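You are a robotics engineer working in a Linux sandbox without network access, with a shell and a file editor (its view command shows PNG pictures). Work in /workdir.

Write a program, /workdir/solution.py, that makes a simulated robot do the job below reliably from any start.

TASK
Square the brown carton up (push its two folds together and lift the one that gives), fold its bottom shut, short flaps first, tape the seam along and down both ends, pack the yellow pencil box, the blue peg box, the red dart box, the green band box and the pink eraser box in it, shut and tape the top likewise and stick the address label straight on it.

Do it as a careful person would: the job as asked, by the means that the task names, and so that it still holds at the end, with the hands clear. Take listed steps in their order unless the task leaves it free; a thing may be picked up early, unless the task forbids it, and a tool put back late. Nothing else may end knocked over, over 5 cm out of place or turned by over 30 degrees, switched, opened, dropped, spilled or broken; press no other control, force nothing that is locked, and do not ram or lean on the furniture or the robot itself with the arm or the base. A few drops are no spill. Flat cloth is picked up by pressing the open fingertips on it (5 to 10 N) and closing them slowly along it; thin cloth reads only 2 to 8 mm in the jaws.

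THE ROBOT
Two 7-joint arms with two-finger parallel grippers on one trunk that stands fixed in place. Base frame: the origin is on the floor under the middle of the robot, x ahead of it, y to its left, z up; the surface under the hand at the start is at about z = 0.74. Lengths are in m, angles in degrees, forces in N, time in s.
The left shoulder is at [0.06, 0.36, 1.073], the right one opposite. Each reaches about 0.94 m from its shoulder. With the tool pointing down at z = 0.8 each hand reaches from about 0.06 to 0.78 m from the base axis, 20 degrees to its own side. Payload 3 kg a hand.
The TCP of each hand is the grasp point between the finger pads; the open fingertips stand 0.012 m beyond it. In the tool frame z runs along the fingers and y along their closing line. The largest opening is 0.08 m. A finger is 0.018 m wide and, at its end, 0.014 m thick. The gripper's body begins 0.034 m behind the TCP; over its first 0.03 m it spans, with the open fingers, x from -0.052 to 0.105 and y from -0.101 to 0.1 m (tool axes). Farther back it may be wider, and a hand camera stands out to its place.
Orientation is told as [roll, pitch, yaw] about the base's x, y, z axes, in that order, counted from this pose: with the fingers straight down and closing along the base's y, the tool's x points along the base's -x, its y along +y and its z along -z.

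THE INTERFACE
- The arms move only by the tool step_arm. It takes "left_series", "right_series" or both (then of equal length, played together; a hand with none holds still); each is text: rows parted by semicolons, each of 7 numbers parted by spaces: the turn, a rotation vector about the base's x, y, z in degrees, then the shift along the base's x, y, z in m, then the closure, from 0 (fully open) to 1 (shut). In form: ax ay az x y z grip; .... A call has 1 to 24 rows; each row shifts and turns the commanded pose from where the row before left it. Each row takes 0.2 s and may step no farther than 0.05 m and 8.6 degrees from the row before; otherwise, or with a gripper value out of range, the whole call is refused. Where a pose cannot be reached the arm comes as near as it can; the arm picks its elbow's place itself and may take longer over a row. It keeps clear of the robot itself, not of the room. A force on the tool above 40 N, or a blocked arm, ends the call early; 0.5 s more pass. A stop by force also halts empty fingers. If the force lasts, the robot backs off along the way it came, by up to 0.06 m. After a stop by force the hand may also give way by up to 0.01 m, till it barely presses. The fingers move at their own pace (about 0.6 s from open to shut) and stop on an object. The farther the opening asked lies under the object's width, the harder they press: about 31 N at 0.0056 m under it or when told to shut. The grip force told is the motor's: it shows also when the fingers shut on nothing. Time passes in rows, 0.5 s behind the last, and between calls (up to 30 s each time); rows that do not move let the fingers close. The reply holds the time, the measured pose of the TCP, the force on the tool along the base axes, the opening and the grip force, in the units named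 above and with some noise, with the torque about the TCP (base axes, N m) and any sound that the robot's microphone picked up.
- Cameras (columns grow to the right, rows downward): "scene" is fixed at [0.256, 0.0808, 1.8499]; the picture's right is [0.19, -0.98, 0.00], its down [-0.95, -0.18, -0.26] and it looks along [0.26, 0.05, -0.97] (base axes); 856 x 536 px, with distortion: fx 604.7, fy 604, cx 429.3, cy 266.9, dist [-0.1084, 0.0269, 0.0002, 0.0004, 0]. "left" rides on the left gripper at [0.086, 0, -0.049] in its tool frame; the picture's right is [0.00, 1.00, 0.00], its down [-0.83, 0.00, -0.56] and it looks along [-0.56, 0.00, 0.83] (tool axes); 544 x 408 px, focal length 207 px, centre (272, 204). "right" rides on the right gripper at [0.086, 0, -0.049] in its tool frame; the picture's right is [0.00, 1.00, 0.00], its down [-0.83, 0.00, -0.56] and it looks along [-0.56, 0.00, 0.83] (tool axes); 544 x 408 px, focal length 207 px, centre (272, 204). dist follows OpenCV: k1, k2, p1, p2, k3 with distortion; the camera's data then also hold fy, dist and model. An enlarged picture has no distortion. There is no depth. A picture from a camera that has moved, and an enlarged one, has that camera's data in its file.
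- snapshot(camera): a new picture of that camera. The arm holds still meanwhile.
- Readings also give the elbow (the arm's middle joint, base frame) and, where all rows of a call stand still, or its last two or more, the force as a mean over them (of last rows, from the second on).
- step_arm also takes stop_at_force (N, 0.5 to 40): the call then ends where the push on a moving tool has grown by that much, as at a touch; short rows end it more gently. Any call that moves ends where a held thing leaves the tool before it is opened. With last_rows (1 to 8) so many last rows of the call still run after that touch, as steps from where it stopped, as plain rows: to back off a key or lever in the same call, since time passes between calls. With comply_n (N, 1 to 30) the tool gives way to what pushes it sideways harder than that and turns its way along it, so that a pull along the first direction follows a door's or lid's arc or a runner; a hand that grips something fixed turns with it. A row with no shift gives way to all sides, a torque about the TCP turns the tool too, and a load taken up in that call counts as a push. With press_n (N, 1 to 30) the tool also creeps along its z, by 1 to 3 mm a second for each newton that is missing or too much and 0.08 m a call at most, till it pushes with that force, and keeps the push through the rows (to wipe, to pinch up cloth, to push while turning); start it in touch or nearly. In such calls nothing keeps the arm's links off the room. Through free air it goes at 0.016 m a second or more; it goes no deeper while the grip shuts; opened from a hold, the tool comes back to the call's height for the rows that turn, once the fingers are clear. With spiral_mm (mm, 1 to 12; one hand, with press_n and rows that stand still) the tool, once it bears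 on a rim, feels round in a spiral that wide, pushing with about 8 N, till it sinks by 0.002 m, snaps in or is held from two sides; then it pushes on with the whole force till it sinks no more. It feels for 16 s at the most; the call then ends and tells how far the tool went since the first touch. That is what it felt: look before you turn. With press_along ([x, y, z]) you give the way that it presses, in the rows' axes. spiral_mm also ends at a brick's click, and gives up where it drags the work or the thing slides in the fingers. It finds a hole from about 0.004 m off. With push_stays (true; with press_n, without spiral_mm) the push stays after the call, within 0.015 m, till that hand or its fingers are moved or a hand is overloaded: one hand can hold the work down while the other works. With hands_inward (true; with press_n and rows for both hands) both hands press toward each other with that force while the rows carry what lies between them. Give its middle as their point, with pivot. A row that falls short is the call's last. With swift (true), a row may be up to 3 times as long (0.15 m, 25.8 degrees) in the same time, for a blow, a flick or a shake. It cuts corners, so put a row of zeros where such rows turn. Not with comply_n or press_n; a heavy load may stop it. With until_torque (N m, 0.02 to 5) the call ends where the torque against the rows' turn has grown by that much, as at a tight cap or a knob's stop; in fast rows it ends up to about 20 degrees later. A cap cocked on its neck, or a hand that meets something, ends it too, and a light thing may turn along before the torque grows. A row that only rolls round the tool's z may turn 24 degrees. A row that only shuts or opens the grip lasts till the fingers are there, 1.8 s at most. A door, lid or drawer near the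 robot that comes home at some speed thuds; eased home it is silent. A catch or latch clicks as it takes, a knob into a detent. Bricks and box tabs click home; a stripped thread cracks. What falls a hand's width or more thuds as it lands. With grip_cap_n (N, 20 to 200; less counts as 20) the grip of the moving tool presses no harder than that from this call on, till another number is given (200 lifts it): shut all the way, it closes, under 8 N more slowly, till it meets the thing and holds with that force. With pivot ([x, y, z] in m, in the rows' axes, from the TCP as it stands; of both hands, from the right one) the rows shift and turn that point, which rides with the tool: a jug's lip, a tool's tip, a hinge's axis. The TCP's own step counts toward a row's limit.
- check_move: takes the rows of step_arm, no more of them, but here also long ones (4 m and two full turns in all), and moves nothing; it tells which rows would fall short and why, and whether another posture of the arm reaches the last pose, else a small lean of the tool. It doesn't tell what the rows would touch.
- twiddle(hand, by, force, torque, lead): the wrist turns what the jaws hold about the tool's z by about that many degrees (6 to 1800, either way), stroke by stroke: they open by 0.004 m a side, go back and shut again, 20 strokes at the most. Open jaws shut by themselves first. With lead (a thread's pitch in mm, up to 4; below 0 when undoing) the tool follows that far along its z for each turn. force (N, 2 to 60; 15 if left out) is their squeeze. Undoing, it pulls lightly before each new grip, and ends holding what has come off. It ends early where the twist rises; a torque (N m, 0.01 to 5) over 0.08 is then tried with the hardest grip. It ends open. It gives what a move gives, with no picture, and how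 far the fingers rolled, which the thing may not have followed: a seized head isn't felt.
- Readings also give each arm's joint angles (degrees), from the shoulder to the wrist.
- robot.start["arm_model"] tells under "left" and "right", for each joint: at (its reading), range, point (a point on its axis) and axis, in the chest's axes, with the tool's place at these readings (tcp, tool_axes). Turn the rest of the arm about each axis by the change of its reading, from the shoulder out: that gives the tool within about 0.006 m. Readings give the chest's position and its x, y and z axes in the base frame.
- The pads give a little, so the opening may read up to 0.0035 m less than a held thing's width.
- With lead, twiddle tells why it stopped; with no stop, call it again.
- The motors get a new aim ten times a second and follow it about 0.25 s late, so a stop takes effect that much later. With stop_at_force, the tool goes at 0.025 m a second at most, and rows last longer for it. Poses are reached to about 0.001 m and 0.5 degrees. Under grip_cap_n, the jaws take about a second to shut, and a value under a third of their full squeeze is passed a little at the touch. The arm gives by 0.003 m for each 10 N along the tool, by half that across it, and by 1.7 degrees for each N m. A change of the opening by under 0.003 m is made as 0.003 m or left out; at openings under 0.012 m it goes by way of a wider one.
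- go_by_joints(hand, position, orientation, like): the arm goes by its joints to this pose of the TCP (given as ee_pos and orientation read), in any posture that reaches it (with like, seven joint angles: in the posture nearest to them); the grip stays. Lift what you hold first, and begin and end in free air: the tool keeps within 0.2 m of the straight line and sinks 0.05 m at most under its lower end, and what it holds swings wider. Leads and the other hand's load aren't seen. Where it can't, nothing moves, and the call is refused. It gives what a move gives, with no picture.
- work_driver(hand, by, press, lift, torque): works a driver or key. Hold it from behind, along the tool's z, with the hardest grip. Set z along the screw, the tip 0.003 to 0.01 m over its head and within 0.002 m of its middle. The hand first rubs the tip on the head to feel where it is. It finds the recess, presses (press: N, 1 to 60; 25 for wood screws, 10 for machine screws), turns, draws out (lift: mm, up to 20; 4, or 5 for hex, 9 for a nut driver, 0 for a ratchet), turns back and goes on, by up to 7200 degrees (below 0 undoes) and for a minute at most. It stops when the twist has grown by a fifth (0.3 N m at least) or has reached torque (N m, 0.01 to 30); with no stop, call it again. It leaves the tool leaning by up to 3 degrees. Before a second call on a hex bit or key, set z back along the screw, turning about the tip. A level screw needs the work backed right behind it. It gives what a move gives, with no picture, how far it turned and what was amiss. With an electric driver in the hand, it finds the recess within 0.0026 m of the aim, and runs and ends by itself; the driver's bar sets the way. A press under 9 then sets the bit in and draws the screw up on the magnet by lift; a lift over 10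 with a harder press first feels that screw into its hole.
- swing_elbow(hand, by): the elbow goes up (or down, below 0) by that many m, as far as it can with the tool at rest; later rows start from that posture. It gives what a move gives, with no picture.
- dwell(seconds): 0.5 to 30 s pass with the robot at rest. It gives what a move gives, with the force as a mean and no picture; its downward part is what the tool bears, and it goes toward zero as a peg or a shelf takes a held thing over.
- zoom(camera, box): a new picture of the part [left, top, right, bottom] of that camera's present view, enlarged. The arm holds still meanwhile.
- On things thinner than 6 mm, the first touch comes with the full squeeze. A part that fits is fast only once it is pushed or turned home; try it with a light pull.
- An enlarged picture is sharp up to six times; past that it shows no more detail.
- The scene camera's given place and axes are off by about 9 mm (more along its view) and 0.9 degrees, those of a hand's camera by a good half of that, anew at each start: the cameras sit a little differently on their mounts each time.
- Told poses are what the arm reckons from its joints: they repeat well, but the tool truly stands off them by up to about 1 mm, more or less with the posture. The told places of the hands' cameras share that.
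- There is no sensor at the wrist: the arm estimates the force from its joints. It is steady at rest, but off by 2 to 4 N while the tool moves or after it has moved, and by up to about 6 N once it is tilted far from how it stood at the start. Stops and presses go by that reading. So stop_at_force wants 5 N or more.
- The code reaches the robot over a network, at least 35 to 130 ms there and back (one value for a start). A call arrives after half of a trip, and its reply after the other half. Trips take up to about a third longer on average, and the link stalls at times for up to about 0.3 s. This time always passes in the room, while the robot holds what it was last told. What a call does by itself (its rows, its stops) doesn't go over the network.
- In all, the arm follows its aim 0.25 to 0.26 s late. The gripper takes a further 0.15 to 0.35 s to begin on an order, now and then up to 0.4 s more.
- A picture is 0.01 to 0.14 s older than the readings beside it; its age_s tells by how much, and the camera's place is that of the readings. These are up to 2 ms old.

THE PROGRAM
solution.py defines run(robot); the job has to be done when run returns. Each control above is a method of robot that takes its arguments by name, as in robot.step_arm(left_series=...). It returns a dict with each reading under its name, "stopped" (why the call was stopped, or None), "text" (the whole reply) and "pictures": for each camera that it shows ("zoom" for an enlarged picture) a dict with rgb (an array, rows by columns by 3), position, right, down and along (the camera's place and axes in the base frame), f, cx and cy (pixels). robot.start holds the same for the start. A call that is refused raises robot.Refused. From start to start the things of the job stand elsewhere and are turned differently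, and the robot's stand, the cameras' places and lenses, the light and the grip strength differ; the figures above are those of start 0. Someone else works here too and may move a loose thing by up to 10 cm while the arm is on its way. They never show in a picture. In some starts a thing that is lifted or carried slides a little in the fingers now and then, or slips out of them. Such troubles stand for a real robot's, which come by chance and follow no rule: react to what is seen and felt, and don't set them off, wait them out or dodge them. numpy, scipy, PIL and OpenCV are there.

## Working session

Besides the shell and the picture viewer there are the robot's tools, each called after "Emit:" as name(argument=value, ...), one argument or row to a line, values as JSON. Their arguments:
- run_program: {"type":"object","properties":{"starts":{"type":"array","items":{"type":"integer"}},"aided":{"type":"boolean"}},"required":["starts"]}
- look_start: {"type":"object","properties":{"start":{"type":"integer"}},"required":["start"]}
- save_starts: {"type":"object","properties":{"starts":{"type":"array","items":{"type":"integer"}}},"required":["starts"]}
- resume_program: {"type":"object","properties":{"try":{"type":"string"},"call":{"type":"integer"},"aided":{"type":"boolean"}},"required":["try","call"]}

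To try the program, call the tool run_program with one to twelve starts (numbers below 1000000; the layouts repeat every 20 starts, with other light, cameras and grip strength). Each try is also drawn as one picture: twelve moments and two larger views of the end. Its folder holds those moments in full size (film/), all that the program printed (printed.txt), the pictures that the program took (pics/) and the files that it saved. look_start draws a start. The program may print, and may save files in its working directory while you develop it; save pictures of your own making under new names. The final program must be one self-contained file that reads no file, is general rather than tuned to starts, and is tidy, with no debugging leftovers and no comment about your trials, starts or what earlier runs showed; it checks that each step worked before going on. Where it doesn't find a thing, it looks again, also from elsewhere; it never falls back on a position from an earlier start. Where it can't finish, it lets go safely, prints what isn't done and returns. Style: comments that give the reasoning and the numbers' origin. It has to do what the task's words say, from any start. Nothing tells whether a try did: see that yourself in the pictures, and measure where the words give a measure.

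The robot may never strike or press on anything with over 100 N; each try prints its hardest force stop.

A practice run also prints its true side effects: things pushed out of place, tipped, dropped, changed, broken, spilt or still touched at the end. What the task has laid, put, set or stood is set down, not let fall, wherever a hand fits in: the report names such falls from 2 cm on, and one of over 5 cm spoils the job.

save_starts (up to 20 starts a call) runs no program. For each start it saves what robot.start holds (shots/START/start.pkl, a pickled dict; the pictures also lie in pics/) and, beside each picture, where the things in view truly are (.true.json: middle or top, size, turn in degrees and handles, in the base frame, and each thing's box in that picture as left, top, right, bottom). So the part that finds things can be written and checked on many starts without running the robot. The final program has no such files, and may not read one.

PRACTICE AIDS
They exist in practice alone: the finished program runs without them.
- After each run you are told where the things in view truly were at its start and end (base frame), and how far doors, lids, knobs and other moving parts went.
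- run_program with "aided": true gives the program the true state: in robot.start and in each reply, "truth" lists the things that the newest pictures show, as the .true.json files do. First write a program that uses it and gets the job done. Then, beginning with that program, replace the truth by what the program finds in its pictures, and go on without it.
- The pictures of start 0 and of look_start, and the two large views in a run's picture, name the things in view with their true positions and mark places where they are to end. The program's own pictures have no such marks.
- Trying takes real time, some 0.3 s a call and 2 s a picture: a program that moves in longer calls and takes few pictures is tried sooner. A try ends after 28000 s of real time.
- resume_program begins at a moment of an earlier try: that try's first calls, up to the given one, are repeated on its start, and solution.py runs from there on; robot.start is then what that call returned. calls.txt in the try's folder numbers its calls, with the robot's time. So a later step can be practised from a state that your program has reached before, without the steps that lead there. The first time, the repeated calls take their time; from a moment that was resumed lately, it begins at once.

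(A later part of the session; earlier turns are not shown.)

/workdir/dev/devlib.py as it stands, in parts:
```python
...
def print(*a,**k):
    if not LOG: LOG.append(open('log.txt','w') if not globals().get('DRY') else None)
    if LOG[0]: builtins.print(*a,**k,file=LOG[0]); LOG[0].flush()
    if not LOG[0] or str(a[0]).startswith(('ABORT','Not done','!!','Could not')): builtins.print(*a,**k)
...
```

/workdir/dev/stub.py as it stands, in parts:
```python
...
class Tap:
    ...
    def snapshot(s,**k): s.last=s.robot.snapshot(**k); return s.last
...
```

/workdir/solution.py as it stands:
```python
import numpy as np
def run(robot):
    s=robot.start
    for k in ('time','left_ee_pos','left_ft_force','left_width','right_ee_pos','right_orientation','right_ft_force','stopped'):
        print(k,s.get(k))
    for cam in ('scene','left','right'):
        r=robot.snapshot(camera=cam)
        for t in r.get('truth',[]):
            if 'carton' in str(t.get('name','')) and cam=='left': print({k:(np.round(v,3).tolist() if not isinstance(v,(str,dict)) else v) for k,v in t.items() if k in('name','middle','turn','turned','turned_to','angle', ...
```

Emit:
resume_program(
  try="127_start224",
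  call=78,
  aided=true,
)

```text
start 224: the program ran to its end; ended at 187 s after 3 calls; force stops 0; side effects: kit carton back bottom is still touched; picture: runs/128_start224/film.png
truly, at the start (base frame, m): brown carton middle [0.434, 0.097, 0.742], turned -90.0 degrees; yellow pencil box middle [0.47, 0.457, 0.754], turned 65.0 degrees; brown carton inside top [0.394, 0.097, 0.813], turned -90.0 degrees; blue peg box middle [0.546, 0.419, 0.76], turned 65.0 degrees; red dart box middle [0.624, 0.386, 0.755], turned 65.0 degrees; green band box middle [0.548, 0.541, 0.761], turned 65.0 degrees; pink eraser box middle [0.638, 0.499, 0.757], turned 65.0 degrees; address label middle [0.487, -0.437, 0.815], turned -61.0 degrees; brown carton back top flap middle [0.515, -0.043, 0.751], turned to 0.0 degrees (shut 90.0, open 0.0); brown carton back wall middle [0.434, -0.043, 0.751], turned to 178.0 degrees (shut 90.0, open 0.0); brown carton back bottom flap middle [0.352, -0.043, 0.751], turned to 0.0 degrees (shut 90.0, open 0.0); red tape gun middle [0.502, -0.217, 0.769], turned -3.0 degrees; brown carton front top flap middle [0.515, 0.097, 0.742], turned to 0.0 degrees (shut 90.0, open 0.0); grey stock tray middle [0.567, 0.464, 0.746], turned 65.0 degrees; brown carton left top flap middle [0.511, 0.127, 0.748], turned to 0.0 degrees (shut 90.0, open 0.0); brown carton left wall middle [0.434, 0.127, 0.748], turned to 2.0 degrees (shut 90.0, open 0.0)
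truly, at the end (base frame, m): brown carton middle [0.498, 0.158, 0.853], turned 175.0 degrees; yellow pencil box middle [0.47, 0.457, 0.754], turned 65.0 degrees; blue peg box middle [0.546, 0.419, 0.76], turned 65.0 degrees; red dart box middle [0.624, 0.386, 0.755], turned 65.0 degrees; green band box middle [0.548, 0.541, 0.761], turned 65.0 degrees; pink eraser box middle [0.638, 0.499, 0.757], turned 65.0 degrees; address label middle [0.487, -0.437, 0.815], turned -61.0 degrees; brown carton back bottom flap middle [0.479, 0.025, 0.934], turned to 13.9 degrees (shut 90.0, open 0.0); brown carton front bottom flap middle [0.498, 0.159, 0.935], turned to -0.9 degrees (shut 90.0, open 0.0); brown carton left bottom flap middle [0.557, 0.082, 0.909], turned to 67.2 degrees (shut 90.0, open 0.0); brown carton back wall middle [0.478, 0.016, 0.854], turned to 92.8 degrees (shut 90.0, open 0.0); brown carton left wall middle [0.589, 0.077, 0.853], turned to 87.2 degrees (shut 90.0, open 0.0); brown carton right top flap middle [0.387, 0.097, 0.776], turned to 0.8 degrees (shut 90.0, open 0.0); brown carton back top flap middle [0.477, 0.005, 0.774], turned to -16.8 degrees (shut 90.0, open 0.0); brown carton left top flap middle [0.589, 0.077, 0.776], turned to 0.0 degrees (shut 90.0, open 0.0); carton leaflet middle [0.81, 0.032, 0.873], turned -83.0 degrees
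truly, parts that move: brown carton back top flap turns from 90 (shut) to 0 (open) degrees: 0 at the start, -16.8 to 1.1 on the way, -16.8 at the end; brown carton back wall turns from 90 (shut) to 0 (open) degrees: 178 at the start, 45 to 178 on the way, 92.8 at the end; brown carton back bottom flap turns from 90 (shut) to 0 (open) degrees: 0 at the start, -0.8 to 13.9 on the way, 13.9 at the end; brown carton front top flap turns from 90 (shut) to 0 (open) degrees: 0 at the start, 0 to 18.3 on the way, 18.3 at the end; brown carton left top flap turns from 90 (shut) to 0 (open) degrees: 0 at the start, 0 to 0 on the way, 0 at the end; brown carton left wall turns from 90 (shut) to 0 (open) degrees: 2 at the start, 2 to 135 on the way, 87.2 at the end; brown carton front bottom flap turns from 90 (shut) to 0 (open) degrees: 0 at the start, -1.2 to 0.2 on the way, -0.9 at the end; brown carton left bottom flap turns from 90 (shut) to 0 (open) degrees: 0 at the start, 0 to 108 on the way, 67.2 at the end
time 187.1
left_ee_pos [0.4716, 0.0991, 0.9111]
left_ft_force [1.9, -0.5, 2.6]
left_width 0.0695
right_ee_pos [0.5314, 0.0196, 0.9783]
right_orientation [-0.5, -38.3, 84.5]
right_ft_force [-4.7, -3.2, 26.4]
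stopped None
{'name': 'brown carton'}
{'name': 'brown carton inside', 'top': [0.491, 0.087, 0.893]}
{'name': 'brown carton back bottom flap'}
{'name': 'brown carton front bottom flap'}
{'name': 'brown carton left bottom flap'}
{'name': 'brown carton back wall'}
{'name': 'brown carton left wall'}
{'name': 'brown carton front top flap'}
{'name': 'brown carton right top flap'}
{'name': 'brown carton back top flap'}
```

Emit:
resume_program(
  try="127_start224",
  call=77,
  aided=true,
)

```text
start 224: the program ran to its end; ended at 185 s after 3 calls; force stops 0; side effects: kit carton right bottom is still touched; kit carton left bottom is still touched; picture: runs/129_start224/film.png
truly, at the start (base frame, m): brown carton middle [0.434, 0.097, 0.742], turned -90.0 degrees; yellow pencil box middle [0.47, 0.457, 0.754], turned 65.0 degrees; brown carton inside top [0.394, 0.097, 0.813], turned -90.0 degrees; blue peg box middle [0.546, 0.419, 0.76], turned 65.0 degrees; red dart box middle [0.624, 0.386, 0.755], turned 65.0 degrees; green band box middle [0.548, 0.541, 0.761], turned 65.0 degrees; pink eraser box middle [0.638, 0.499, 0.757], turned 65.0 degrees; address label middle [0.487, -0.437, 0.815], turned -61.0 degrees; brown carton back top flap middle [0.515, -0.043, 0.751], turned to 0.0 degrees (shut 90.0, open 0.0); brown carton back wall middle [0.434, -0.043, 0.751], turned to 178.0 degrees (shut 90.0, open 0.0); brown carton back bottom flap middle [0.352, -0.043, 0.751], turned to 0.0 degrees (shut 90.0, open 0.0); red tape gun middle [0.502, -0.217, 0.769], turned -3.0 degrees; brown carton front top flap middle [0.515, 0.097, 0.742], turned to 0.0 degrees (shut 90.0, open 0.0); grey stock tray middle [0.567, 0.464, 0.746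], turned 65.0 degrees; brown carton left top flap middle [0.511, 0.127, 0.748], turned to 0.0 degrees (shut 90.0, open 0.0); brown carton left wall middle [0.434, 0.127, 0.748], turned to 2.0 degrees (shut 90.0, open 0.0)
truly, at the end (base frame, m): brown carton middle [0.496, 0.136, 0.856], turned 174.0 degrees; yellow pencil box middle [0.47, 0.457, 0.754], turned 65.0 degrees; blue peg box middle [0.546, 0.419, 0.76], turned 65.0 degrees; red dart box middle [0.624, 0.386, 0.755], turned 65.0 degrees; green band box middle [0.548, 0.541, 0.761], turned 65.0 degrees; pink eraser box middle [0.638, 0.499, 0.757], turned 65.0 degrees; address label middle [0.487, -0.437, 0.815], turned -61.0 degrees; brown carton front bottom flap middle [0.496, 0.137, 0.938], turned to -0.9 degrees (shut 90.0, open 0.0); brown carton right bottom flap middle [0.419, 0.07, 0.898], turned to 90.8 degrees (shut 90.0, open 0.0); brown carton back bottom flap middle [0.475, -0.006, 0.938], turned to -0.8 degrees (shut 90.0, open 0.0); brown carton left bottom flap middle [0.554, 0.06, 0.911], turned to 68.7 degrees (shut 90.0, open 0.0); brown carton right wall middle [0.384, 0.076, 0.856], turned to 87.3 degrees (shut 90.0, open 0.0); brown carton back wall middle [0.475, -0.006, 0.856], turned to 92.7 degrees (shut 90.0, open 0.0); brown carton left wall middle [0.587, 0.055, 0.856], turned to 87.3 degrees (shut 90.0, open 0.0); brown carton front top flap middle [0.496, 0.136, 0.775], turned to 0.3 degrees (shut 90.0, open 0.0); brown carton right top flap middle [0.385, 0.076, 0.779], turned to 0.9 degrees (shut 90.0, open 0.0)
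truly, parts that move: brown carton back top flap turns from 90 (shut) to 0 (open) degrees: 0 at the start, 0 to 1.1 on the way, 1 at the end; brown carton back wall turns from 90 (shut) to 0 (open) degrees: 178 at the start, 45 to 178 on the way, 92.7 at the end; brown carton back bottom flap turns from 90 (shut) to 0 (open) degrees: 0 at the start, -0.8 to 0.4 on the way, -0.8 at the end; brown carton front top flap turns from 90 (shut) to 0 (open) degrees: 0 at the start, 0 to 1.5 on the way, 0.3 at the end; brown carton left top flap turns from 90 (shut) to 0 (open) degrees: 0 at the start, 0 to 0 on the way, 0 at the end; brown carton left wall turns from 90 (shut) to 0 (open) degrees: 2 at the start, 2 to 135 on the way, 87.3 at the end; brown carton front bottom flap turns from 90 (shut) to 0 (open) degrees: 0 at the start, -1.2 to 0.2 on the way, -0.9 at the end; brown carton left bottom flap turns from 90 (shut) to 0 (open) degrees: 0 at the start, 0 to 108 on the way, 68.7 at the end
time 185.0
left_ee_pos [0.4723, 0.0989, 0.9122]
left_ft_force [0.8, -0.3, 3.0]
left_width 0.0695
right_ee_pos [0.5258, -0.0203, 0.9905]
right_orientation [0.1, -37.8, 83.9]
right_ft_force [-0.5, -1.3, 1.2]
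stopped None
{'name': 'brown carton'}
{'name': 'brown carton inside', 'top': [0.489, 0.065, 0.896]}
{'name': 'brown carton front bottom flap'}
{'name': 'brown carton right bottom flap'}
{'name': 'brown carton back bottom flap'}
{'name': 'brown carton left bottom flap'}
{'name': 'brown carton right wall'}
{'name': 'brown carton back wall'}
{'name': 'brown carton left wall'}
{'name': 'brown carton front top flap'}
```

```bash
cd /workdir; sed -n 1,36p dev/things.py; sed -n 98,140p dev/things.py; sed -n 255,455p dev/vision.py
```

```text
# ---------------------------------------------------------------- the things of the job
# Sizes are those of this carton, these boxes, this gun and this label, in m.

LONG, SHORT, CARD, FLAP = 0.2, 0.14, 0.0035, 0.07  # walls from crease to crease, thickness, flaps
SHORT_CREASE, LONG_CREASE = 0.042, 0.0455  # the flaps' creases, from the middle of the walls
SLIT = 0.003  # the flaps end so far short of their walls' folds
RIM = LONG_CREASE + FLAP  # from there to the edge of an unfolded flap
LID = LONG_CREASE + CARD  # and to the face of a shut end
# Length, width, height; the hue and least depth of its colour; its place in the carton, along the seam toward the robot.
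BOXES = {
    "yellow pencil box": ((0.094, 0.046, 0.020), (84, 0.6), -0.045),
    "blue peg box": ((0.080, 0.044, 0.032), (-132, 0.4), 0.003),
    "red dart box": ((0.090, 0.034, 0.022), (5, 0.4), 0.048),
    "green band box": ((0.054, 0.046, 0.034), (150, 0.3), -0.043),
    "pink eraser box": ((0.050, 0.040, 0.026), (-28, 0.2), 0.045),
}
TRAY_RIM = TABLE + 0.012
LABEL_LENGTH, LABEL_WIDTH = 0.114, 0.076
FEEDER_WIDTH, FEEDER_TOP, FEEDER_SETBACK = 0.12, TABLE + 0.075, 0.026  # its middle lies behind the label's
# The gun is told from its roller: along the handle toward the head, across it toward the roll.
GUN_GRIP = (-0.174, 0.034)  # as near to its middle of mass as the handle goes
GUN_TINT = (9, 0.4, 21)  # hue, least depth and spread of its red, which reaches halfway to the tape's orange
GUN_HANDLE = 0.022  # its thickness between the jaws
GUN_MIDDLE = TABLE + 0.028  # height of the handle's middle where it lies on its side
GUN_BALLS = [(0, 0, 0.03), (-0.04, 0.02, 0.03), (-0.104, 0.059, 0.058), (-0.23, 0.034, 0.02), (-0.275, 0.034, 0.02)]
# Its red parts, told from the grip: the rounded handle with its bracket, and the face of the hub.
GUN_RED = [np.r_[[(x, 0.0115 * cos(a), 0.0115 * sin(a)) for x in (-0.116, 0.016) for a in range(0, 360, 30)],
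                 grid((0.003, 0.016), (-0.008, 0.008), (-0.024,))],
           np.array([vec(0.0724, 0.027, 0.026) + 0.036 * heading(a) for a in range(0, 360, 15)])]
# The wrist leans toward the head by 8 degrees, which keeps its joints off their ends while taping.
GUN_IN_HAND = (rot(Y, -8) @ vec(GUN_GRIP[0], -GUN_GRIP[1], 0), rot(Y, -8))  # roller and axes, in tool axes
FLAT, LYING, STANDING = "flat", "lying", "standing"


        return np.array(slabs)

class Eyes:
    """Finds things in the hand cameras' pictures. Each finder gives None where it is not sure."""

    def __init__(self, robot):
        self.robot = robot
        self.cameras = {"left": Camera(), "right": Camera()}

    def look(self, arm, point=None, size=None):
        """The whole picture, or an enlarged part that is size wide at point."""
        if point is None:
            picture = self.robot.snapshot(camera=arm.name)["pictures"][arm.name]
        else:
            d = ((point - arm.measured[0]) @ arm.measured[1] - CAMERA_PLACE) @ CAMERA_AXES
            half = PICTURE / 2 * min(1, FOCAL * size / d[2] / PICTURE[0])
            middle = np.clip(PICTURE / 2 + FOCAL * d[:2] / d[2], half, PICTURE - half)
            box = np.r_[middle - half, middle + half].round().astype(int).tolist()
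            picture = self.robot.zoom(camera=arm.name, box=box)["pictures"]["zoom"]
        return View(arm, picture, self.cameras[arm.name])

    def calibrate(self, views):
        """Learn each camera's colours from the table, and its mount from matching spots and the flat carton."""
        for view in views[::len(views) // 2]:
            points = grid(np.arange(0.38, 0.65, 0.005), np.arange(-0.4, 0.5, 0.005), (TABLE,))
            hues = sample(view.raw_hues, view.pixels(points[view.shows(points)]))
            # Wood and card are the yellowest of the large things, and of the two the wood is the cooler.
            view.camera.wood = np.percentile(hues[np.abs(hues[:, 1] - np.percentile(hues[:, 1], 70)) < 0.07], 25, axis=0)
        pairs, flat = [Pair(a, b) for a, b in combinations(views, 2)], Carton(0.48, -0.03, 0, 88, FLAT)
        self.settle([], flat, (12, 4, 1.5), pairs)
        flat = self.place(views[0], flat, 0.15, range(-180, 180, 4))[0]
        flat = self.settle(views[:1], flat, (5, 3))
        return self.settle(views, flat, (4, 3, 2, 2), pairs)

    def place(self, view, guess, far, turns, skews=(0,)):
        """For each turn and skew the carton's best place up to far from the guess, the best fits first."""
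        step = far ** 0.6 / 45
        steps = step * np.arange(-round(far / step), round(far / step) + 1)
        shifts, fits = grid(steps, steps, (0,)), []
        for turn, skew, _ in grid(turns, skews, (0,)):
            carton = guess.but(yaw=wrap(guess.yaw + turn), skew=guess.skew + skew)
            score = (Outline(view, carton.slabs(), 0.012).support(shifts, far > 0.05) - CHANCE).sum(1)
            dx, dy, _ = shifts[score.argmax()]
            fits.append((score.max(), carton.but(x=carton.x + dx, y=carton.y + dy)))
        return [carton for _, carton in sorted(fits, key=lambda fit: -fit[0])]

    def settle(self, views, carton, reaches, pairs=()):
        """Bring the carton's edges onto those in the views; given pairs, adjust the cameras' mounts with it."""
        cameras = list(self.cameras.values()) if pairs else []
        # How far each number may be off; that counts only where the edges say little. Flaps that
        # are folded right down cannot move, and they leave the carton no skew.
        bends = (carton.flaps[0] < 80) * float(carton.stance != FLAT)
        loose = vec(0.01, 0.01, 5, 5 * bends.min(), *bends, *MOUNT_ERROR * len(cameras))
        usual = vec(carton.x, carton.y, carton.yaw, carton.skew, *carton.flaps[0], *np.zeros(6 * len(cameras)))
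        off = vec(*np.zeros(8), *np.ravel([camera.mount / MOUNT_ERROR for camera in cameras]))

        def model(off):
            x = usual + off * loose
            return (carton.but(x=x[0], y=x[1], yaw=x[2], skew=x[3], flaps=[x[4:8], carton.flaps[1]]),
                    dict(zip(cameras, x[8:].reshape(-1, 6))))

        def misses(off):
            fitted, mounts = model(off)
            slabs = fitted.slabs()
            return np.concatenate([outline.misses(slabs, mounts.get(outline.view.camera)) for outline in outlines]
                                  + [pair.misses(mounts) for pair in pairs] + [0.3 * off])

        for reach in reaches:
            outlines = [Outline(view, model(off)[0].slabs(), 0.005).snap(reach) for view in views]
            off = least_squares(misses, off, loss="cauchy", f_scale=reach / 4, max_nfev=15).x
            for camera, mount in model(off)[1].items():
                camera.mount = mount
        return model(off)[0]

    def carton(self, view, guesses):
        """The carton as the best of the guesses has it, near by or else anywhere; and how well it fits."""
        def support(carton):
            return Outline(view, carton.slabs()).support()

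        def score(carton):
            return (support(carton) - CHANCE).sum()

        def fitted(guess, wide):
            shut = guess.flaps.max() > 80
            skews = vec(0) if shut or guess.skew > 80 else vec(-1, 0, 1)
            carton = guess.but(skew=0) if shut else guess
            if wide:
                carton = self.place(view, carton, 0.13, range(-60, 61, 4), 8 * skews)[0]
            rivals = self.place(view, carton, 0.02, np.arange(-7.5, 8, 1.5), np.unique(np.add.outer(9 * skews, 3 * skews)))[:3]
            for side in np.flatnonzero((guess.flaps[0] > 20) & (guess.flaps[0] < 80)):
                angle = max(np.arange(-4, 80, 2), key=lambda a: score(rivals[0].folded(side, a)))
                rivals = [rival.folded(side, angle) for rival in rivals]
            return [self.settle([view], self.place(view, rival, 0.004, (-0.5, 0, 0.5), 1.5 * skews)[0], (2.5, 2)) for rival in rivals]

        fits = []
        for wide in (False, True):
            # The first guess is the expected one. Loose flaps let a wrong one gain a tenth or so by chance.
            fits += [(score(carton) * (1.2 if guess is guesses[0] else 1), carton)
                     for guess in guesses for carton in fitted(guess, wide)]
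            best = max(fits, key=lambda fit: fit[0])[1]
            if support(best).mean() > SURE:
                break
        return best, support(best).mean()

    def bounds(self, views):
        """From a chart of the table: y of the wall, x of the leaflet's foot, and the spots that the tray covers."""
        xs, ys = np.arange(0.3, 0.95, 0.005), np.arange(-0.12, 0.8, 0.005)
        spots = grid(xs, ys, (TABLE,))
        seen = np.ma.masked_all((len(views), len(spots), 2))
        for k, view in enumerate(views):
            shown = view.shows(spots)
            seen[k, shown] = sample(np.dstack([view.tint.real, view.tint.imag]), view.pixels(spots[shown]))
        # The median leaves out what stands over the table, as that covers other spots in each view.
        tint = (np.ma.median(seen, 0).filled(9) @ (1, 1j)).reshape(len(xs), len(ys))

        def solid(mask):
            return cv2.morphologyEx(mask.astype(np.uint8), cv2.MORPH_OPEN, np.ones((3, 3))) > 0

        x, y, _ = spots.T.reshape(3, *tint.shape)
        wood = solid(np.abs(tint - WOOD_TINT) < 0.09) & (x > 0.42)
        wall = np.median([ys[row].max() for row in wood if row.any()] or [0.51])  # it rises from the table's left edge
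        white = solid(np.abs(tint) < 0.08) & (x > 0.58) & (y < wall - 0.02)
        count, parts, sizes, _ = cv2.connectedComponentsWithStats(white.astype(np.uint8))
        leaflet = x[parts == 1 + sizes[1:, cv2.CC_STAT_AREA].argmax()].min() - 0.005 if count > 1 else 0.62
        tray = solid(np.abs(tint - TRAY_TINT) < 0.07) & (y > 0.1) & (y < wall - 0.01) & (x > 0.34)
        return wall, leaflet, spots[tray.ravel()]

    def gun(self, view):
        """The spot to grip the gun by, and the ways toward its head and out of its hub.

        It lies on its plate, but after a fall it may lean on something or stand on its roll.
        """
        fits = [(0.0045, None)]
        for handle, hub in permutations(view.patches(view.tinted(*GUN_TINT), TABLE + 0.04, 0.0012, 0.01), 2):
            ahead, usual = hub[1] - handle[1], GUN_RED[1].mean(0) - GUN_RED[0].mean(0)
            if abs(np.linalg.norm(ahead) - np.linalg.norm(usual)) > 0.05:
                continue
            yaw = bearing(ahead) - bearing(usual)
            hulls, start = [handle[0], hub[0]], (*(handle[1] + heading(yaw) * 0.05)[:2], yaw)
            x, miss = view.fit(hulls, [shape + Z * GUN_MIDDLE for shape in GUN_RED], start)
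            fits.append((miss, (vec(*x[:2], GUN_MIDDLE), heading(x[2]), Z)))
            for roll in (-80, -40, 0, 40, 80) if miss > 0.0012 else ():
                x, miss = view.fit(hulls, GUN_RED, (*start, GUN_MIDDLE + 0.02, 0, roll))
                grip, nose, out = placed(np.array([(0, 0, 0), X, Z]), *x)
                if -0.02 < grip[2] - TABLE < 0.1 and abs(x[4]) < 42 and (view.eye()[0] - grip) @ (out - grip) > 0 and (out - grip)[2] < cos(5):
                    fits.append((miss + 0.0007, (grip, nose - grip, out - grip)))  # a freer fit is always a little better
        self.miss = min(fits, key=lambda fit: fit[0])[0]  # DEV
        return min(fits, key=lambda fit: fit[0])[1]

    def box(self, view, name):
        """A box's middle, the way of its length and its size as it lies, on any of its faces."""
        (a, b, c), (hue, least), _ = BOXES[name]
        warmer = hue + 0.13 * wrap(np.angle(WOOD_TINT, deg=True) - hue)  # its shaded sides are lit by the table
        pure, fits = view.tinted(hue, least), []
        for mask in (pure, view.tinted(warmer, least, 29)):
            for hull, middle in view.patches(mask, TABLE + 0.02, 0.6 * b * c, 3 * a * b)[:3]:
                if pure[cv2.fillConvexPoly(np.zeros(pure.shape, np.uint8), hull.astype(np.int32), 1) > 0].mean() < 0.06:
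                    continue  # the wider range of hues also takes in other things
                pixel = np.linalg.norm(middle - view.eye()[0]) / view.f
                # After a slip it may lie on its side or on another box, but a poor fit is the likelier reason.
                for size, base, doubt in (((a, b, c), 0.003, 0), ((a, c, b), 0.002, 0.0003), ((b, c, a), 0.002, 0.0008),
                                          ((a, b, c), 0.03, 0.0005)):
                    z = TABLE + base + size[2] / 2
                    corners = grid((-0.5, 0.5), (-0.5, 0.5), (-0.5, 0.5)) * size + Z * z
                    for yaw in (0, 60, 120):
                        x, miss = view.fit([hull], [corners], vec(*middle[:2], yaw))
                        if miss + doubt < 0.0025 + pixel:
                            fits.append((miss + doubt, (vec(x[0], x[1], z), heading(x[2]), size)))
        self.miss = min([f[0] for f in fits] + [1])  # DEV
        return min(fits, key=lambda fit: fit[0])[1] if fits else None

    def share(self, view, spots, tint):
        """The share of the spots that show a colour."""
        return sample(view.tinted(*tint).astype(np.float32), view.pixels(spots)).mean()

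    def inside(self, view, carton, name):
        """Whether a box's colour shows in the carton, over 2 cm² or more."""
        spots = grid(np.arange(-0.09, 0.09, 0.002), np.arange(-0.06, 0.06, 0.002), (-0.015,))
        return self.share(view, carton.centre + spots @ carton.axes.T, BOXES[name][1]) * 0.18 * 0.12 > 2e-4

    def gapes(self, view, carton):
        """Whether the dark inside shows through the middle of a top that should be shut."""
        spots = carton.top + grid(np.arange(-0.06, 0.03, 0.003), np.arange(-0.06, 0.06, 0.003), (0,)) @ carton.axes.T
        light = sample(blurred(view.rgb.mean(2), 2), view.pixels(spots))
        self.dark = np.percentile(light, 3) / np.percentile(light, 75)  # DEV
        return np.percentile(light, 3) < 0.4 * np.percentile(light, 75)

    def label(self, view):
        """The middle of the label on its feeder, and the way of its length."""
        z = FEEDER_TOP
        light = blurred(view.rgb.mean(2), 0.8)
        fits = [(0.003, None)]
        corners = grid((-LABEL_LENGTH / 2, LABEL_LENGTH / 2), (-LABEL_WIDTH / 2, LABEL_WIDTH / 2), (z,))
        for level in np.percentile(light, 99.5) * vec(0.55, 0.7, 0.85):  # it is the whitest thing, but may lie in shade
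            area = LABEL_LENGTH * LABEL_WIDTH
            for hull, middle in view.patches((np.abs(view.tint) < 0.11) & (light > level), z, 0.85 * area, 1.15 * area):
                for yaw in (0, 60, 120):
                    x, miss = view.fit([hull], [corners], vec(*middle[:2], yaw))
                    fits.append((miss, (vec(x[0], x[1], z), heading(wrap(x[2], 180)))))
        return min(fits, key=lambda fit: fit[0])[1]

    def label_slant(self, view, carton):
```

```bash
cd /workdir; cat > dev/probe.py <<'E'
import numpy as np
def run(robot):
    s=robot.start
    print([ (k,s.get(k)) for k in ('time','left_ee_pos','left_ft_force','left_width')])
    r=robot.snapshot(camera='left')
    for t in r.get('truth',[]):
        if 'carton' in t['name'] and ('bottom' in t['name'] or 'inside' in t['name']): print(t['name'],t.get('centre'),t.get('top'),t.get('now'),t.get('yaw'))
E
cp dev/probe.py solution.py
```

```text
(no output)
```

Emit:
resume_program(
  try="127_start224",
  call=70,
  aided=true,
)

```text
start 224: the program ran to its end; ended at 170 s after 1 calls; force stops 0; side effects: none; picture: runs/130_start224/film.png
truly, at the start (base frame, m): brown carton middle [0.434, 0.097, 0.742], turned -90.0 degrees; yellow pencil box middle [0.47, 0.457, 0.754], turned 65.0 degrees; brown carton inside top [0.394, 0.097, 0.813], turned -90.0 degrees; blue peg box middle [0.546, 0.419, 0.76], turned 65.0 degrees; red dart box middle [0.624, 0.386, 0.755], turned 65.0 degrees; green band box middle [0.548, 0.541, 0.761], turned 65.0 degrees; pink eraser box middle [0.638, 0.499, 0.757], turned 65.0 degrees; address label middle [0.487, -0.437, 0.815], turned -61.0 degrees; brown carton back top flap middle [0.515, -0.043, 0.751], turned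 to 0.0 degrees (shut 90.0, open 0.0); brown carton back wall middle [0.434, -0.043, 0.751], turned to 178.0 degrees (shut 90.0, open 0.0); brown carton back bottom flap middle [0.352, -0.043, 0.751], turned to 0.0 degrees (shut 90.0, open 0.0); red tape gun middle [0.502, -0.217, 0.769], turned -3.0 degrees; brown carton front top flap middle [0.515, 0.097, 0.742], turned to 0.0 degrees (shut 90.0, open 0.0); grey stock tray middle [0.567, 0.464, 0.746], turned 65.0 degrees; brown carton left top flap middle [0.511, 0.127, 0.748], turned to 0.0 degrees (shut 90.0, open 0.0); brown carton left wall middle [0.434, 0.127, 0.748], turned to 2.0 degrees (shut 90.0, open 0.0)
truly, at the end (base frame, m): brown carton middle [0.482, 0.139, 0.856], turned 174.0 degrees; yellow pencil box middle [0.47, 0.457, 0.754], turned 65.0 degrees; brown carton inside top [0.475, 0.068, 0.896], turned 174.0 degrees; blue peg box middle [0.546, 0.419, 0.76], turned 65.0 degrees; red dart box middle [0.624, 0.386, 0.755], turned 65.0 degrees; green band box middle [0.548, 0.541, 0.761], turned 65.0 degrees; pink eraser box middle [0.638, 0.499, 0.757], turned 65.0 degrees; address label middle [0.487, -0.437, 0.815], turned -61.0 degrees; brown carton front bottom flap middle [0.482, 0.139, 0.938], turned to -0.0 degrees (shut 90.0, open 0.0); brown carton back bottom flap middle [0.46, -0.003, 0.938], turned to -0.8 degrees (shut 90.0, open 0.0); brown carton right bottom flap middle [0.398, 0.074, 0.919], turned to 53.5 degrees (shut 90.0, open 0.0); brown carton left bottom flap middle [0.544, 0.062, 0.919], turned to 54.1 degrees (shut 90.0, open 0.0); brown carton back wall middle [0.46, -0.003, 0.856], turned to 93.3 degrees (shut 90.0, open 0.0); brown carton right wall middle [0.37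, 0.079, 0.856], turned to 86.7 degrees (shut 90.0, open 0.0); brown carton left wall middle [0.572, 0.058, 0.856], turned to 86.7 degrees (shut 90.0, open 0.0); label feeder middle [0.51, -0.424, 0.777], turned -61.0 degrees
truly, parts that move: brown carton back top flap turns from 90 (shut) to 0 (open) degrees: 0 at the start, 0 to 1.1 on the way, 1 at the end; brown carton back wall turns from 90 (shut) to 0 (open) degrees: 178 at the start, 45 to 178 on the way, 93.3 at the end; brown carton back bottom flap turns from 90 (shut) to 0 (open) degrees: 0 at the start, -0.8 to 0.4 on the way, -0.8 at the end; brown carton front top flap turns from 90 (shut) to 0 (open) degrees: 0 at the start, 0 to 1.5 on the way, 0.9 at the end; brown carton left top flap turns from 90 (shut) to 0 (open) degrees: 0 at the start, 0 to 0 on the way, 0 at the end; brown carton left wall turns from 90 (shut) to 0 (open) degrees: 2 at the start, 2 to 135 on the way, 86.7 at the end; brown carton front bottom flap turns from 90 (shut) to 0 (open) degrees: 0 at the start, -1.2 to 0.2 on the way, -0 at the end; brown carton left bottom flap turns from 90 (shut) to 0 (open) degrees: 0 at the start, 0 to 108 on the way, 54.1 at the end
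[('time', 170.3), ('left_ee_pos', [0.4721, 0.0838, 1.1084]), ('left_ft_force', [0.5, -1.5, 1.5]), ('left_width', 0.0)]
brown carton inside None [0.475, 0.068, 0.896] None 174.0
brown carton front bottom flap [0.482, 0.139, 0.938] None -0.0 None
brown carton back bottom flap [0.46, -0.003, 0.938] None -0.8 None
brown carton right bottom flap [0.398, 0.074, 0.919] None 53.5 None
brown carton left bottom flap [0.544, 0.062, 0.919] None 54.1 None
```

Emit:
resume_program(
  try="126_start212",
  call=79,
  aided=true,
)

```text
start 212: the program ran to its end; ended at 179 s after 1 calls; force stops 1, the hardest at 40 N; side effects: kit carton right bottom is still touched; picture: runs/131_start212/film.png
truly, at the start (base frame, m): brown carton middle [0.521, 0.04, 0.742], turned -64.0 degrees; yellow pencil box middle [0.53, 0.258, 0.754], turned 135.0 degrees; brown carton inside top [0.485, 0.022, 0.813], turned -64.0 degrees; blue peg box middle [0.592, 0.316, 0.76], turned 135.0 degrees; red dart box middle [0.65, 0.379, 0.755], turned 135.0 degrees; green band box middle [0.477, 0.359, 0.761], turned 135.0 degrees; pink eraser box middle [0.547, 0.43, 0.757], turned 135.0 degrees; address label middle [0.492, -0.468, 0.815], turned -101.0 degrees; brown carton back bottom flap middle [0.51, -0.122, 0.751], turned to 0.0 degrees (shut 90.0, open 0.0); grey stock tray middle [0.556, 0.351, 0.746], turned 135.0 degrees; brown carton back wall middle [0.582, -0.086, 0.751], turned to 178.0 degrees (shut 90.0, open 0.0); red tape gun middle [0.504, -0.308, 0.769], turned -5.0 degrees; brown carton front bottom flap middle [0.448, 0.004, 0.742], turned to 0.0 degrees (shut 90.0, open 0.0); brown carton back top flap middle [0.655, -0.05, 0.751], turned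 to 0.0 degrees (shut 90.0, open 0.0); brown carton left bottom flap middle [0.438, 0.033, 0.748], turned to 0.0 degrees (shut 90.0, open 0.0); brown carton left wall middle [0.507, 0.067, 0.748], turned to 2.0 degrees (shut 90.0, open 0.0)
truly, at the end (base frame, m): brown carton middle [0.532, 0.13, 0.856], turned -176.0 degrees; yellow pencil box middle [0.53, 0.258, 0.754], turned 135.0 degrees; brown carton inside top [0.537, 0.058, 0.896], turned -176.0 degrees; blue peg box middle [0.592, 0.316, 0.76], turned 135.0 degrees; red dart box middle [0.65, 0.379, 0.755], turned 135.0 degrees; green band box middle [0.477, 0.359, 0.761], turned 135.0 degrees; pink eraser box middle [0.547, 0.43, 0.757], turned 135.0 degrees; address label middle [0.492, -0.468, 0.815], turned -101.0 degrees; brown carton right bottom flap middle [0.432, 0.052, 0.934], turned to 3.2 degrees (shut 90.0, open 0.0); brown carton right wall middle [0.43, 0.051, 0.856], turned to 85.9 degrees (shut 90.0, open 0.0); brown carton front bottom flap middle [0.532, 0.13, 0.938], turned to -1.3 degrees (shut 90.0, open 0.0); brown carton back bottom flap middle [0.531, -0.014, 0.938], turned to -0.1 degrees (shut 90.0, open 0.0); brown carton back wall middle [0.531, -0.014, 0.856], turned to 94.1 degrees (shut 90.0, open 0.0); brown carton left bottom flap middle [0.604, 0.064, 0.919], turned to 55.3 degrees (shut 90.0, open 0.0); brown carton right top flap middle [0.43, 0.052, 0.779], turned to 0.5 degrees (shut 90.0, open 0.0); brown carton front top flap middle [0.532, 0.129, 0.775], turned to 0.7 degrees (shut 90.0, open 0.0)
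truly, parts that move: brown carton back bottom flap turns from 90 (shut) to 0 (open) degrees: 0 at the start, -0.1 to 0.3 on the way, -0.1 at the end; brown carton back wall turns from 90 (shut) to 0 (open) degrees: 178 at the start, 45 to 178 on the way, 94.1 at the end; brown carton front bottom flap turns from 90 (shut) to 0 (open) degrees: 0 at the start, -1.3 to 0.2 on the way, -1.3 at the end; brown carton back top flap turns from 90 (shut) to 0 (open) degrees: 0 at the start, 0 to 1.3 on the way, 1.3 at the end; brown carton left bottom flap turns from 90 (shut) to 0 (open) degrees: 0 at the start, 0 to 109.6 on the way, 55.3 at the end; brown carton left wall turns from 90 (shut) to 0 (open) degrees: 2 at the start, 2 to 135 on the way, 85.9 at the end; brown carton left top flap turns from 90 (shut) to 0 (open) degrees: 0 at the start, 0 to 0 on the way, 0 at the end; brown carton front top flap turns from 90 (shut) to 0 (open) degrees: 0 at the start, 0 to 3 on the way, 0.7 at the end
[('time', 179.0), ('left_ee_pos', [0.4275, 0.0663, 0.9808]), ('left_ft_force', [0.0, 1.1, 5.9]), ('left_width', 0.0)]
brown carton inside None [0.537, 0.058, 0.896] None -176.0
brown carton right bottom flap [0.432, 0.052, 0.934] None 3.2 None
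brown carton front bottom flap [0.532, 0.13, 0.938] None -1.3 None
brown carton back bottom flap [0.531, -0.014, 0.938] None -0.1 None
brown carton left bottom flap [0.604, 0.064, 0.919] None 55.3 None
```

```bash
cd /workdir; sed -n 1,136p dev/job.py
```

```text
# ---------------------------------------------------------------- the job

TIP = vec(0, 0, 0.012)  # the fingertips, in tool axes,
TIP_EDGE = vec(0.009, 0, 0.012)  # and their edge on the camera's side
OPEN, SHUT = 0.0, 1.0
WORK_Y = 0.05  # here both arms reach all round the carton, between the tray and the gun


def closure(opening):
    return float(np.clip(1 - opening / 0.08, 0, 1))


def leaning(outward, degrees, camera):
    """Tool axes of a hand that points down, its wrist leaning toward outward."""
    return tool_axes(-outward * sin(degrees) - Z * cos(degrees), camera)


def lowest_tip(R):
    """From the TCP to the lowest corner of the shut fingertips."""
    corners = grid((-0.009, 0.009), (-0.014, 0.014), (0.012,)) @ R.T
    return corners[corners[:, 2].argmin()]


def span(width, twist):
    """The opening of the jaws, 0.018 m wide, on a box that they hold twisted by so many degrees."""
    return (width + 0.018 * np.abs(sin(twist))) / cos(twist)


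def raised(pose, by):
    return (pose[0] + by * Z if np.isscalar(by) else pose[0] + by, *pose[1:])


def flap_edge(carton, side, along, degrees, radius=FLAP):
    """Point on the outer face of a flap that is folded in by degrees, radius from its crease.

    At the flap's edge it lies up to 0.002 m deep in the card: a fingertip that presses so on
    the edge leads the flap by friction, and keeps the light carton from sliding away.
    """
    middle, way, inward, _, crease = carton.wall(side)
    if radius == FLAP:
        radius -= min(0.002, 0.0012 * cos(degrees) / max(sin(degrees), 0.01))
    return (middle + way * along + Z * crease + radius * (inward * sin(degrees) + Z * cos(degrees))
            + CARD * (Z * sin(degrees) - inward * cos(degrees)))


def tumble(before, after, clearance, steps):
    """Rigid moves (a function of a pose each) that turn the carton over, just clear of the table."""
    (c0, axes0, corners), (c1, axes1) = before, after
    moves = []
    for f in np.linspace(0, 1, steps):
        Q = Rotation.from_rotvec(turn_between(axes0, axes1) * f, degrees=True).as_matrix()
        c = c0 + (c1 - c0) * f
        c[2] = TABLE - ((corners - c0) @ Q.T)[:, 2].min() + clearance * min(1, 4 * f, 4 * (1 - f) + 0.1)
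        moves.append(lambda pose, c=c, Q=Q: (c + Q @ (pose[0] - c0), Q @ pose[1], *pose[2:]))
    return moves


def find_lane(tray, hub, x):
    """Where to square the carton, between the tray's spots and the gun's hub, and how far off it may lie there."""
    def room(spot):
        # Half the outline of the flat carton, of it with the left fingers, and of it with the right hand's body.
        # The tray's rim shows in another shade than its floor, and the gun's roll is 0.11 m across.
        return min(0.02, *(np.linalg.norm(np.maximum(np.abs(points - spot)[:, :2] - half, 0), axis=1).min() - more
                           for points, half, more in ((tray, (0.12, 0.175), 0.014), (tray, (0.05, 0.2), 0.014),
                                                      (hub[None], (0.1, 0.212), 0.055))))

    best = max(grid(np.linspace(0.47, 0.52, 6), np.arange(-0.05, 0.16, 0.003), (0,)),
               key=lambda spot: room(spot) - 0.1 * np.linalg.norm(spot - vec(x, WORK_Y, 0)))
    return best[:2], float(np.clip(room(best), 0.005, 0.012))


class Job(Mover):
    """The steps of the job. Each looks where its things are now, acts, and checks the outcome."""

    def __init__(self, robot):
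        super().__init__(robot)
        self.eyes = Eyes(robot)
        self.carton, self.others = None, ()  # as it is expected, and as it may be if a move has gone wrong
        self.carton_view = self.work_x = self.lane = self.leeway = self.feeder = None
        self.gun_home = self.gun_in_hand = self.handle_at_grasp = self.box_home = self.label_axes = None
        self.gun_drawn = np.zeros(3)  # how far the gun has been slid from its place, to make room for the hand
        self.stock = {}  # the boxes that lie round the one to be taken, as last measured
        self.strength = 20.0  # the right hand's squeeze in N: a weak one, till it has been read

    # -------- looking

    def park(self, arm):
        """Out of the other hand's way, high over its own side of the table."""
        spot = vec(0.45, -0.42 if arm is self.right else 0.32, 1.08)
        if np.linalg.norm(arm.pose[0] - spot) > 0.02:
            self.reach(arm, (spot, tool_axes(-Z, -X + 0.5 * arm.sign * Y)))

    def view(self, arm, point, side, slant, distance, size):
        """A picture of what lies round point, from that distance, slant degrees off the vertical toward side."""
        # The fingers hide what lies over 55 degrees off the tool's axis; 25 is the middle of the rest.
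        R = leaning(side, slant - 25, side)
        self.reach(arm, (point + distance * (side * sin(slant) + Z * cos(slant)) - R @ CAMERA_PLACE, R))
        return self.eyes.look(arm, point, size)

    def views_round(self, arm, name, facing, slant, distance, size):
        """Pictures of where a thing was last seen, from one side after another, as far as the arm gets there."""
        for turn in (0, -60, 60, -120, 120, 180):
            with suppress(NoWay):
                yield self.view(arm, self.seen[name], -heading(facing + turn * arm.sign), slant, distance, size)

    def search(self, arm, name, find, size, distance, facing=0):
        """Measure a thing from near by where it was last seen; if it is not there, look from farther off first."""
        def from_afar():
            with suppress(NoWay):
                self.park(arm)
                yield self.eyes.look(arm)
            for slant, turn in ((40, 0), (20, 0), (45, 30)):
                yield from self.views_round(arm, name, facing + turn, slant, distance + 0.12, 1)

        def from_near(count):
            for found in filter(None, map(find, islice(self.views_round(arm, name, facing, 20, distance, size), count))):
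                moved, self.seen[name] = np.linalg.norm((found[0] - self.seen[name])[:2]), found[0]
                if moved < size / 5:
                    return found

        if found := from_near(1):
            return found
        for rough in filter(None, map(find, from_afar())):
            if enlarged := find(self.eyes.look(arm, rough[0], size)):
                self.seen[name] = enlarged[0]
                return from_near(4) or enlarged
        raise Failed(f"the {name} is not to be seen")

    def keep(self, carton, *others):
        self.carton, self.others = carton, others
        corners = carton.corners()
        self.blocks["carton"] = (corners.min(0), corners.max(0))
        return carton
```

Emit:
resume_program(
  try="126_start212",
  call=78,
  aided=true,
)

```text
start 212: the program ran to its end; ended at 178 s after 1 calls; force stops 0; side effects: none; picture: runs/132_start212/film.png
truly, at the start (base frame, m): brown carton middle [0.521, 0.04, 0.742], turned -64.0 degrees; yellow pencil box middle [0.53, 0.258, 0.754], turned 135.0 degrees; brown carton inside top [0.485, 0.022, 0.813], turned -64.0 degrees; blue peg box middle [0.592, 0.316, 0.76], turned 135.0 degrees; red dart box middle [0.65, 0.379, 0.755], turned 135.0 degrees; green band box middle [0.477, 0.359, 0.761], turned 135.0 degrees; pink eraser box middle [0.547, 0.43, 0.757], turned 135.0 degrees; address label middle [0.492, -0.468, 0.815], turned -101.0 degrees; brown carton back bottom flap middle [0.51, -0.122, 0.751], turned to 0.0 degrees (shut 90.0, open 0.0); grey stock tray middle [0.556, 0.351, 0.746], turned 135.0 degrees; brown carton back wall middle [0.582, -0.086, 0.751], turned to 178.0 degrees (shut 90.0, open 0.0); red tape gun middle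 [0.504, -0.308, 0.769], turned -5.0 degrees; brown carton front bottom flap middle [0.448, 0.004, 0.742], turned to 0.0 degrees (shut 90.0, open 0.0); brown carton back top flap middle [0.655, -0.05, 0.751], turned to 0.0 degrees (shut 90.0, open 0.0); brown carton left bottom flap middle [0.438, 0.033, 0.748], turned to 0.0 degrees (shut 90.0, open 0.0); brown carton left wall middle [0.507, 0.067, 0.748], turned to 2.0 degrees (shut 90.0, open 0.0)
truly, at the end (base frame, m): brown carton middle [0.521, 0.13, 0.856], turned -177.0 degrees; yellow pencil box middle [0.53, 0.258, 0.754], turned 135.0 degrees; brown carton inside top [0.525, 0.059, 0.896], turned -177.0 degrees; blue peg box middle [0.592, 0.316, 0.76], turned 135.0 degrees; red dart box middle [0.65, 0.379, 0.755], turned 135.0 degrees; green band box middle [0.477, 0.359, 0.761], turned 135.0 degrees; pink eraser box middle [0.547, 0.43, 0.757], turned 135.0 degrees; address label middle [0.492, -0.468, 0.815], turned -101.0 degrees; brown carton right bottom flap middle [0.42, 0.053, 0.934], turned to 0.1 degrees (shut 90.0, open 0.0); brown carton front bottom flap middle [0.521, 0.131, 0.938], turned to -1.3 degrees (shut 90.0, open 0.0); brown carton right wall middle [0.42, 0.052, 0.856], turned to 87.1 degrees (shut 90.0, open 0.0); brown carton back bottom flap middle [0.522, -0.014, 0.938], turned to -0.1 degrees (shut 90.0, open 0.0); brown carton back wall middle [0.522, -0.013, 0.856], turned to 92.9 degrees (shut 90.0, open 0.0); brown carton left bottom flap middle [0.594, 0.064, 0.918], turned to 55.4 degrees (shut 90.0, open 0.0); brown carton right top flap middle [0.42, 0.053, 0.779], turned to 0.5 degrees (shut 90.0, open 0.0); brown carton left wall middle [0.623, 0.064, 0.856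], turned to 87.1 degrees (shut 90.0, open 0.0)
truly, parts that move: brown carton back bottom flap turns from 90 (shut) to 0 (open) degrees: 0 at the start, -0.1 to 0.3 on the way, -0.1 at the end; brown carton back wall turns from 90 (shut) to 0 (open) degrees: 178 at the start, 45 to 178 on the way, 92.9 at the end; brown carton front bottom flap turns from 90 (shut) to 0 (open) degrees: 0 at the start, -1.3 to 0.2 on the way, -1.3 at the end; brown carton back top flap turns from 90 (shut) to 0 (open) degrees: 0 at the start, 0 to 0.6 on the way, 0.6 at the end; brown carton left bottom flap turns from 90 (shut) to 0 (open) degrees: 0 at the start, 0 to 109.6 on the way, 55.4 at the end; brown carton left wall turns from 90 (shut) to 0 (open) degrees: 2 at the start, 2 to 135 on the way, 87.1 at the end; brown carton left top flap turns from 90 (shut) to 0 (open) degrees: 0 at the start, 0 to 0 on the way, 0 at the end; brown carton front top flap turns from 90 (shut) to 0 (open) degrees: 0 at the start, 0 to 3 on the way, 1.4 at the end
[('time', 177.6), ('left_ee_pos', [0.416, 0.0663, 0.9901]), ('left_ft_force', [-0.4, -0.6, -0.7]), ('left_width', 0.0)]
brown carton inside None [0.525, 0.059, 0.896] None -177.0
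brown carton right bottom flap [0.42, 0.053, 0.934] None 0.1 None
brown carton front bottom flap [0.521, 0.131, 0.938] None -1.3 None
brown carton back bottom flap [0.522, -0.014, 0.938] None -0.1 None
brown carton left bottom flap [0.594, 0.064, 0.918] None 55.4 None
```

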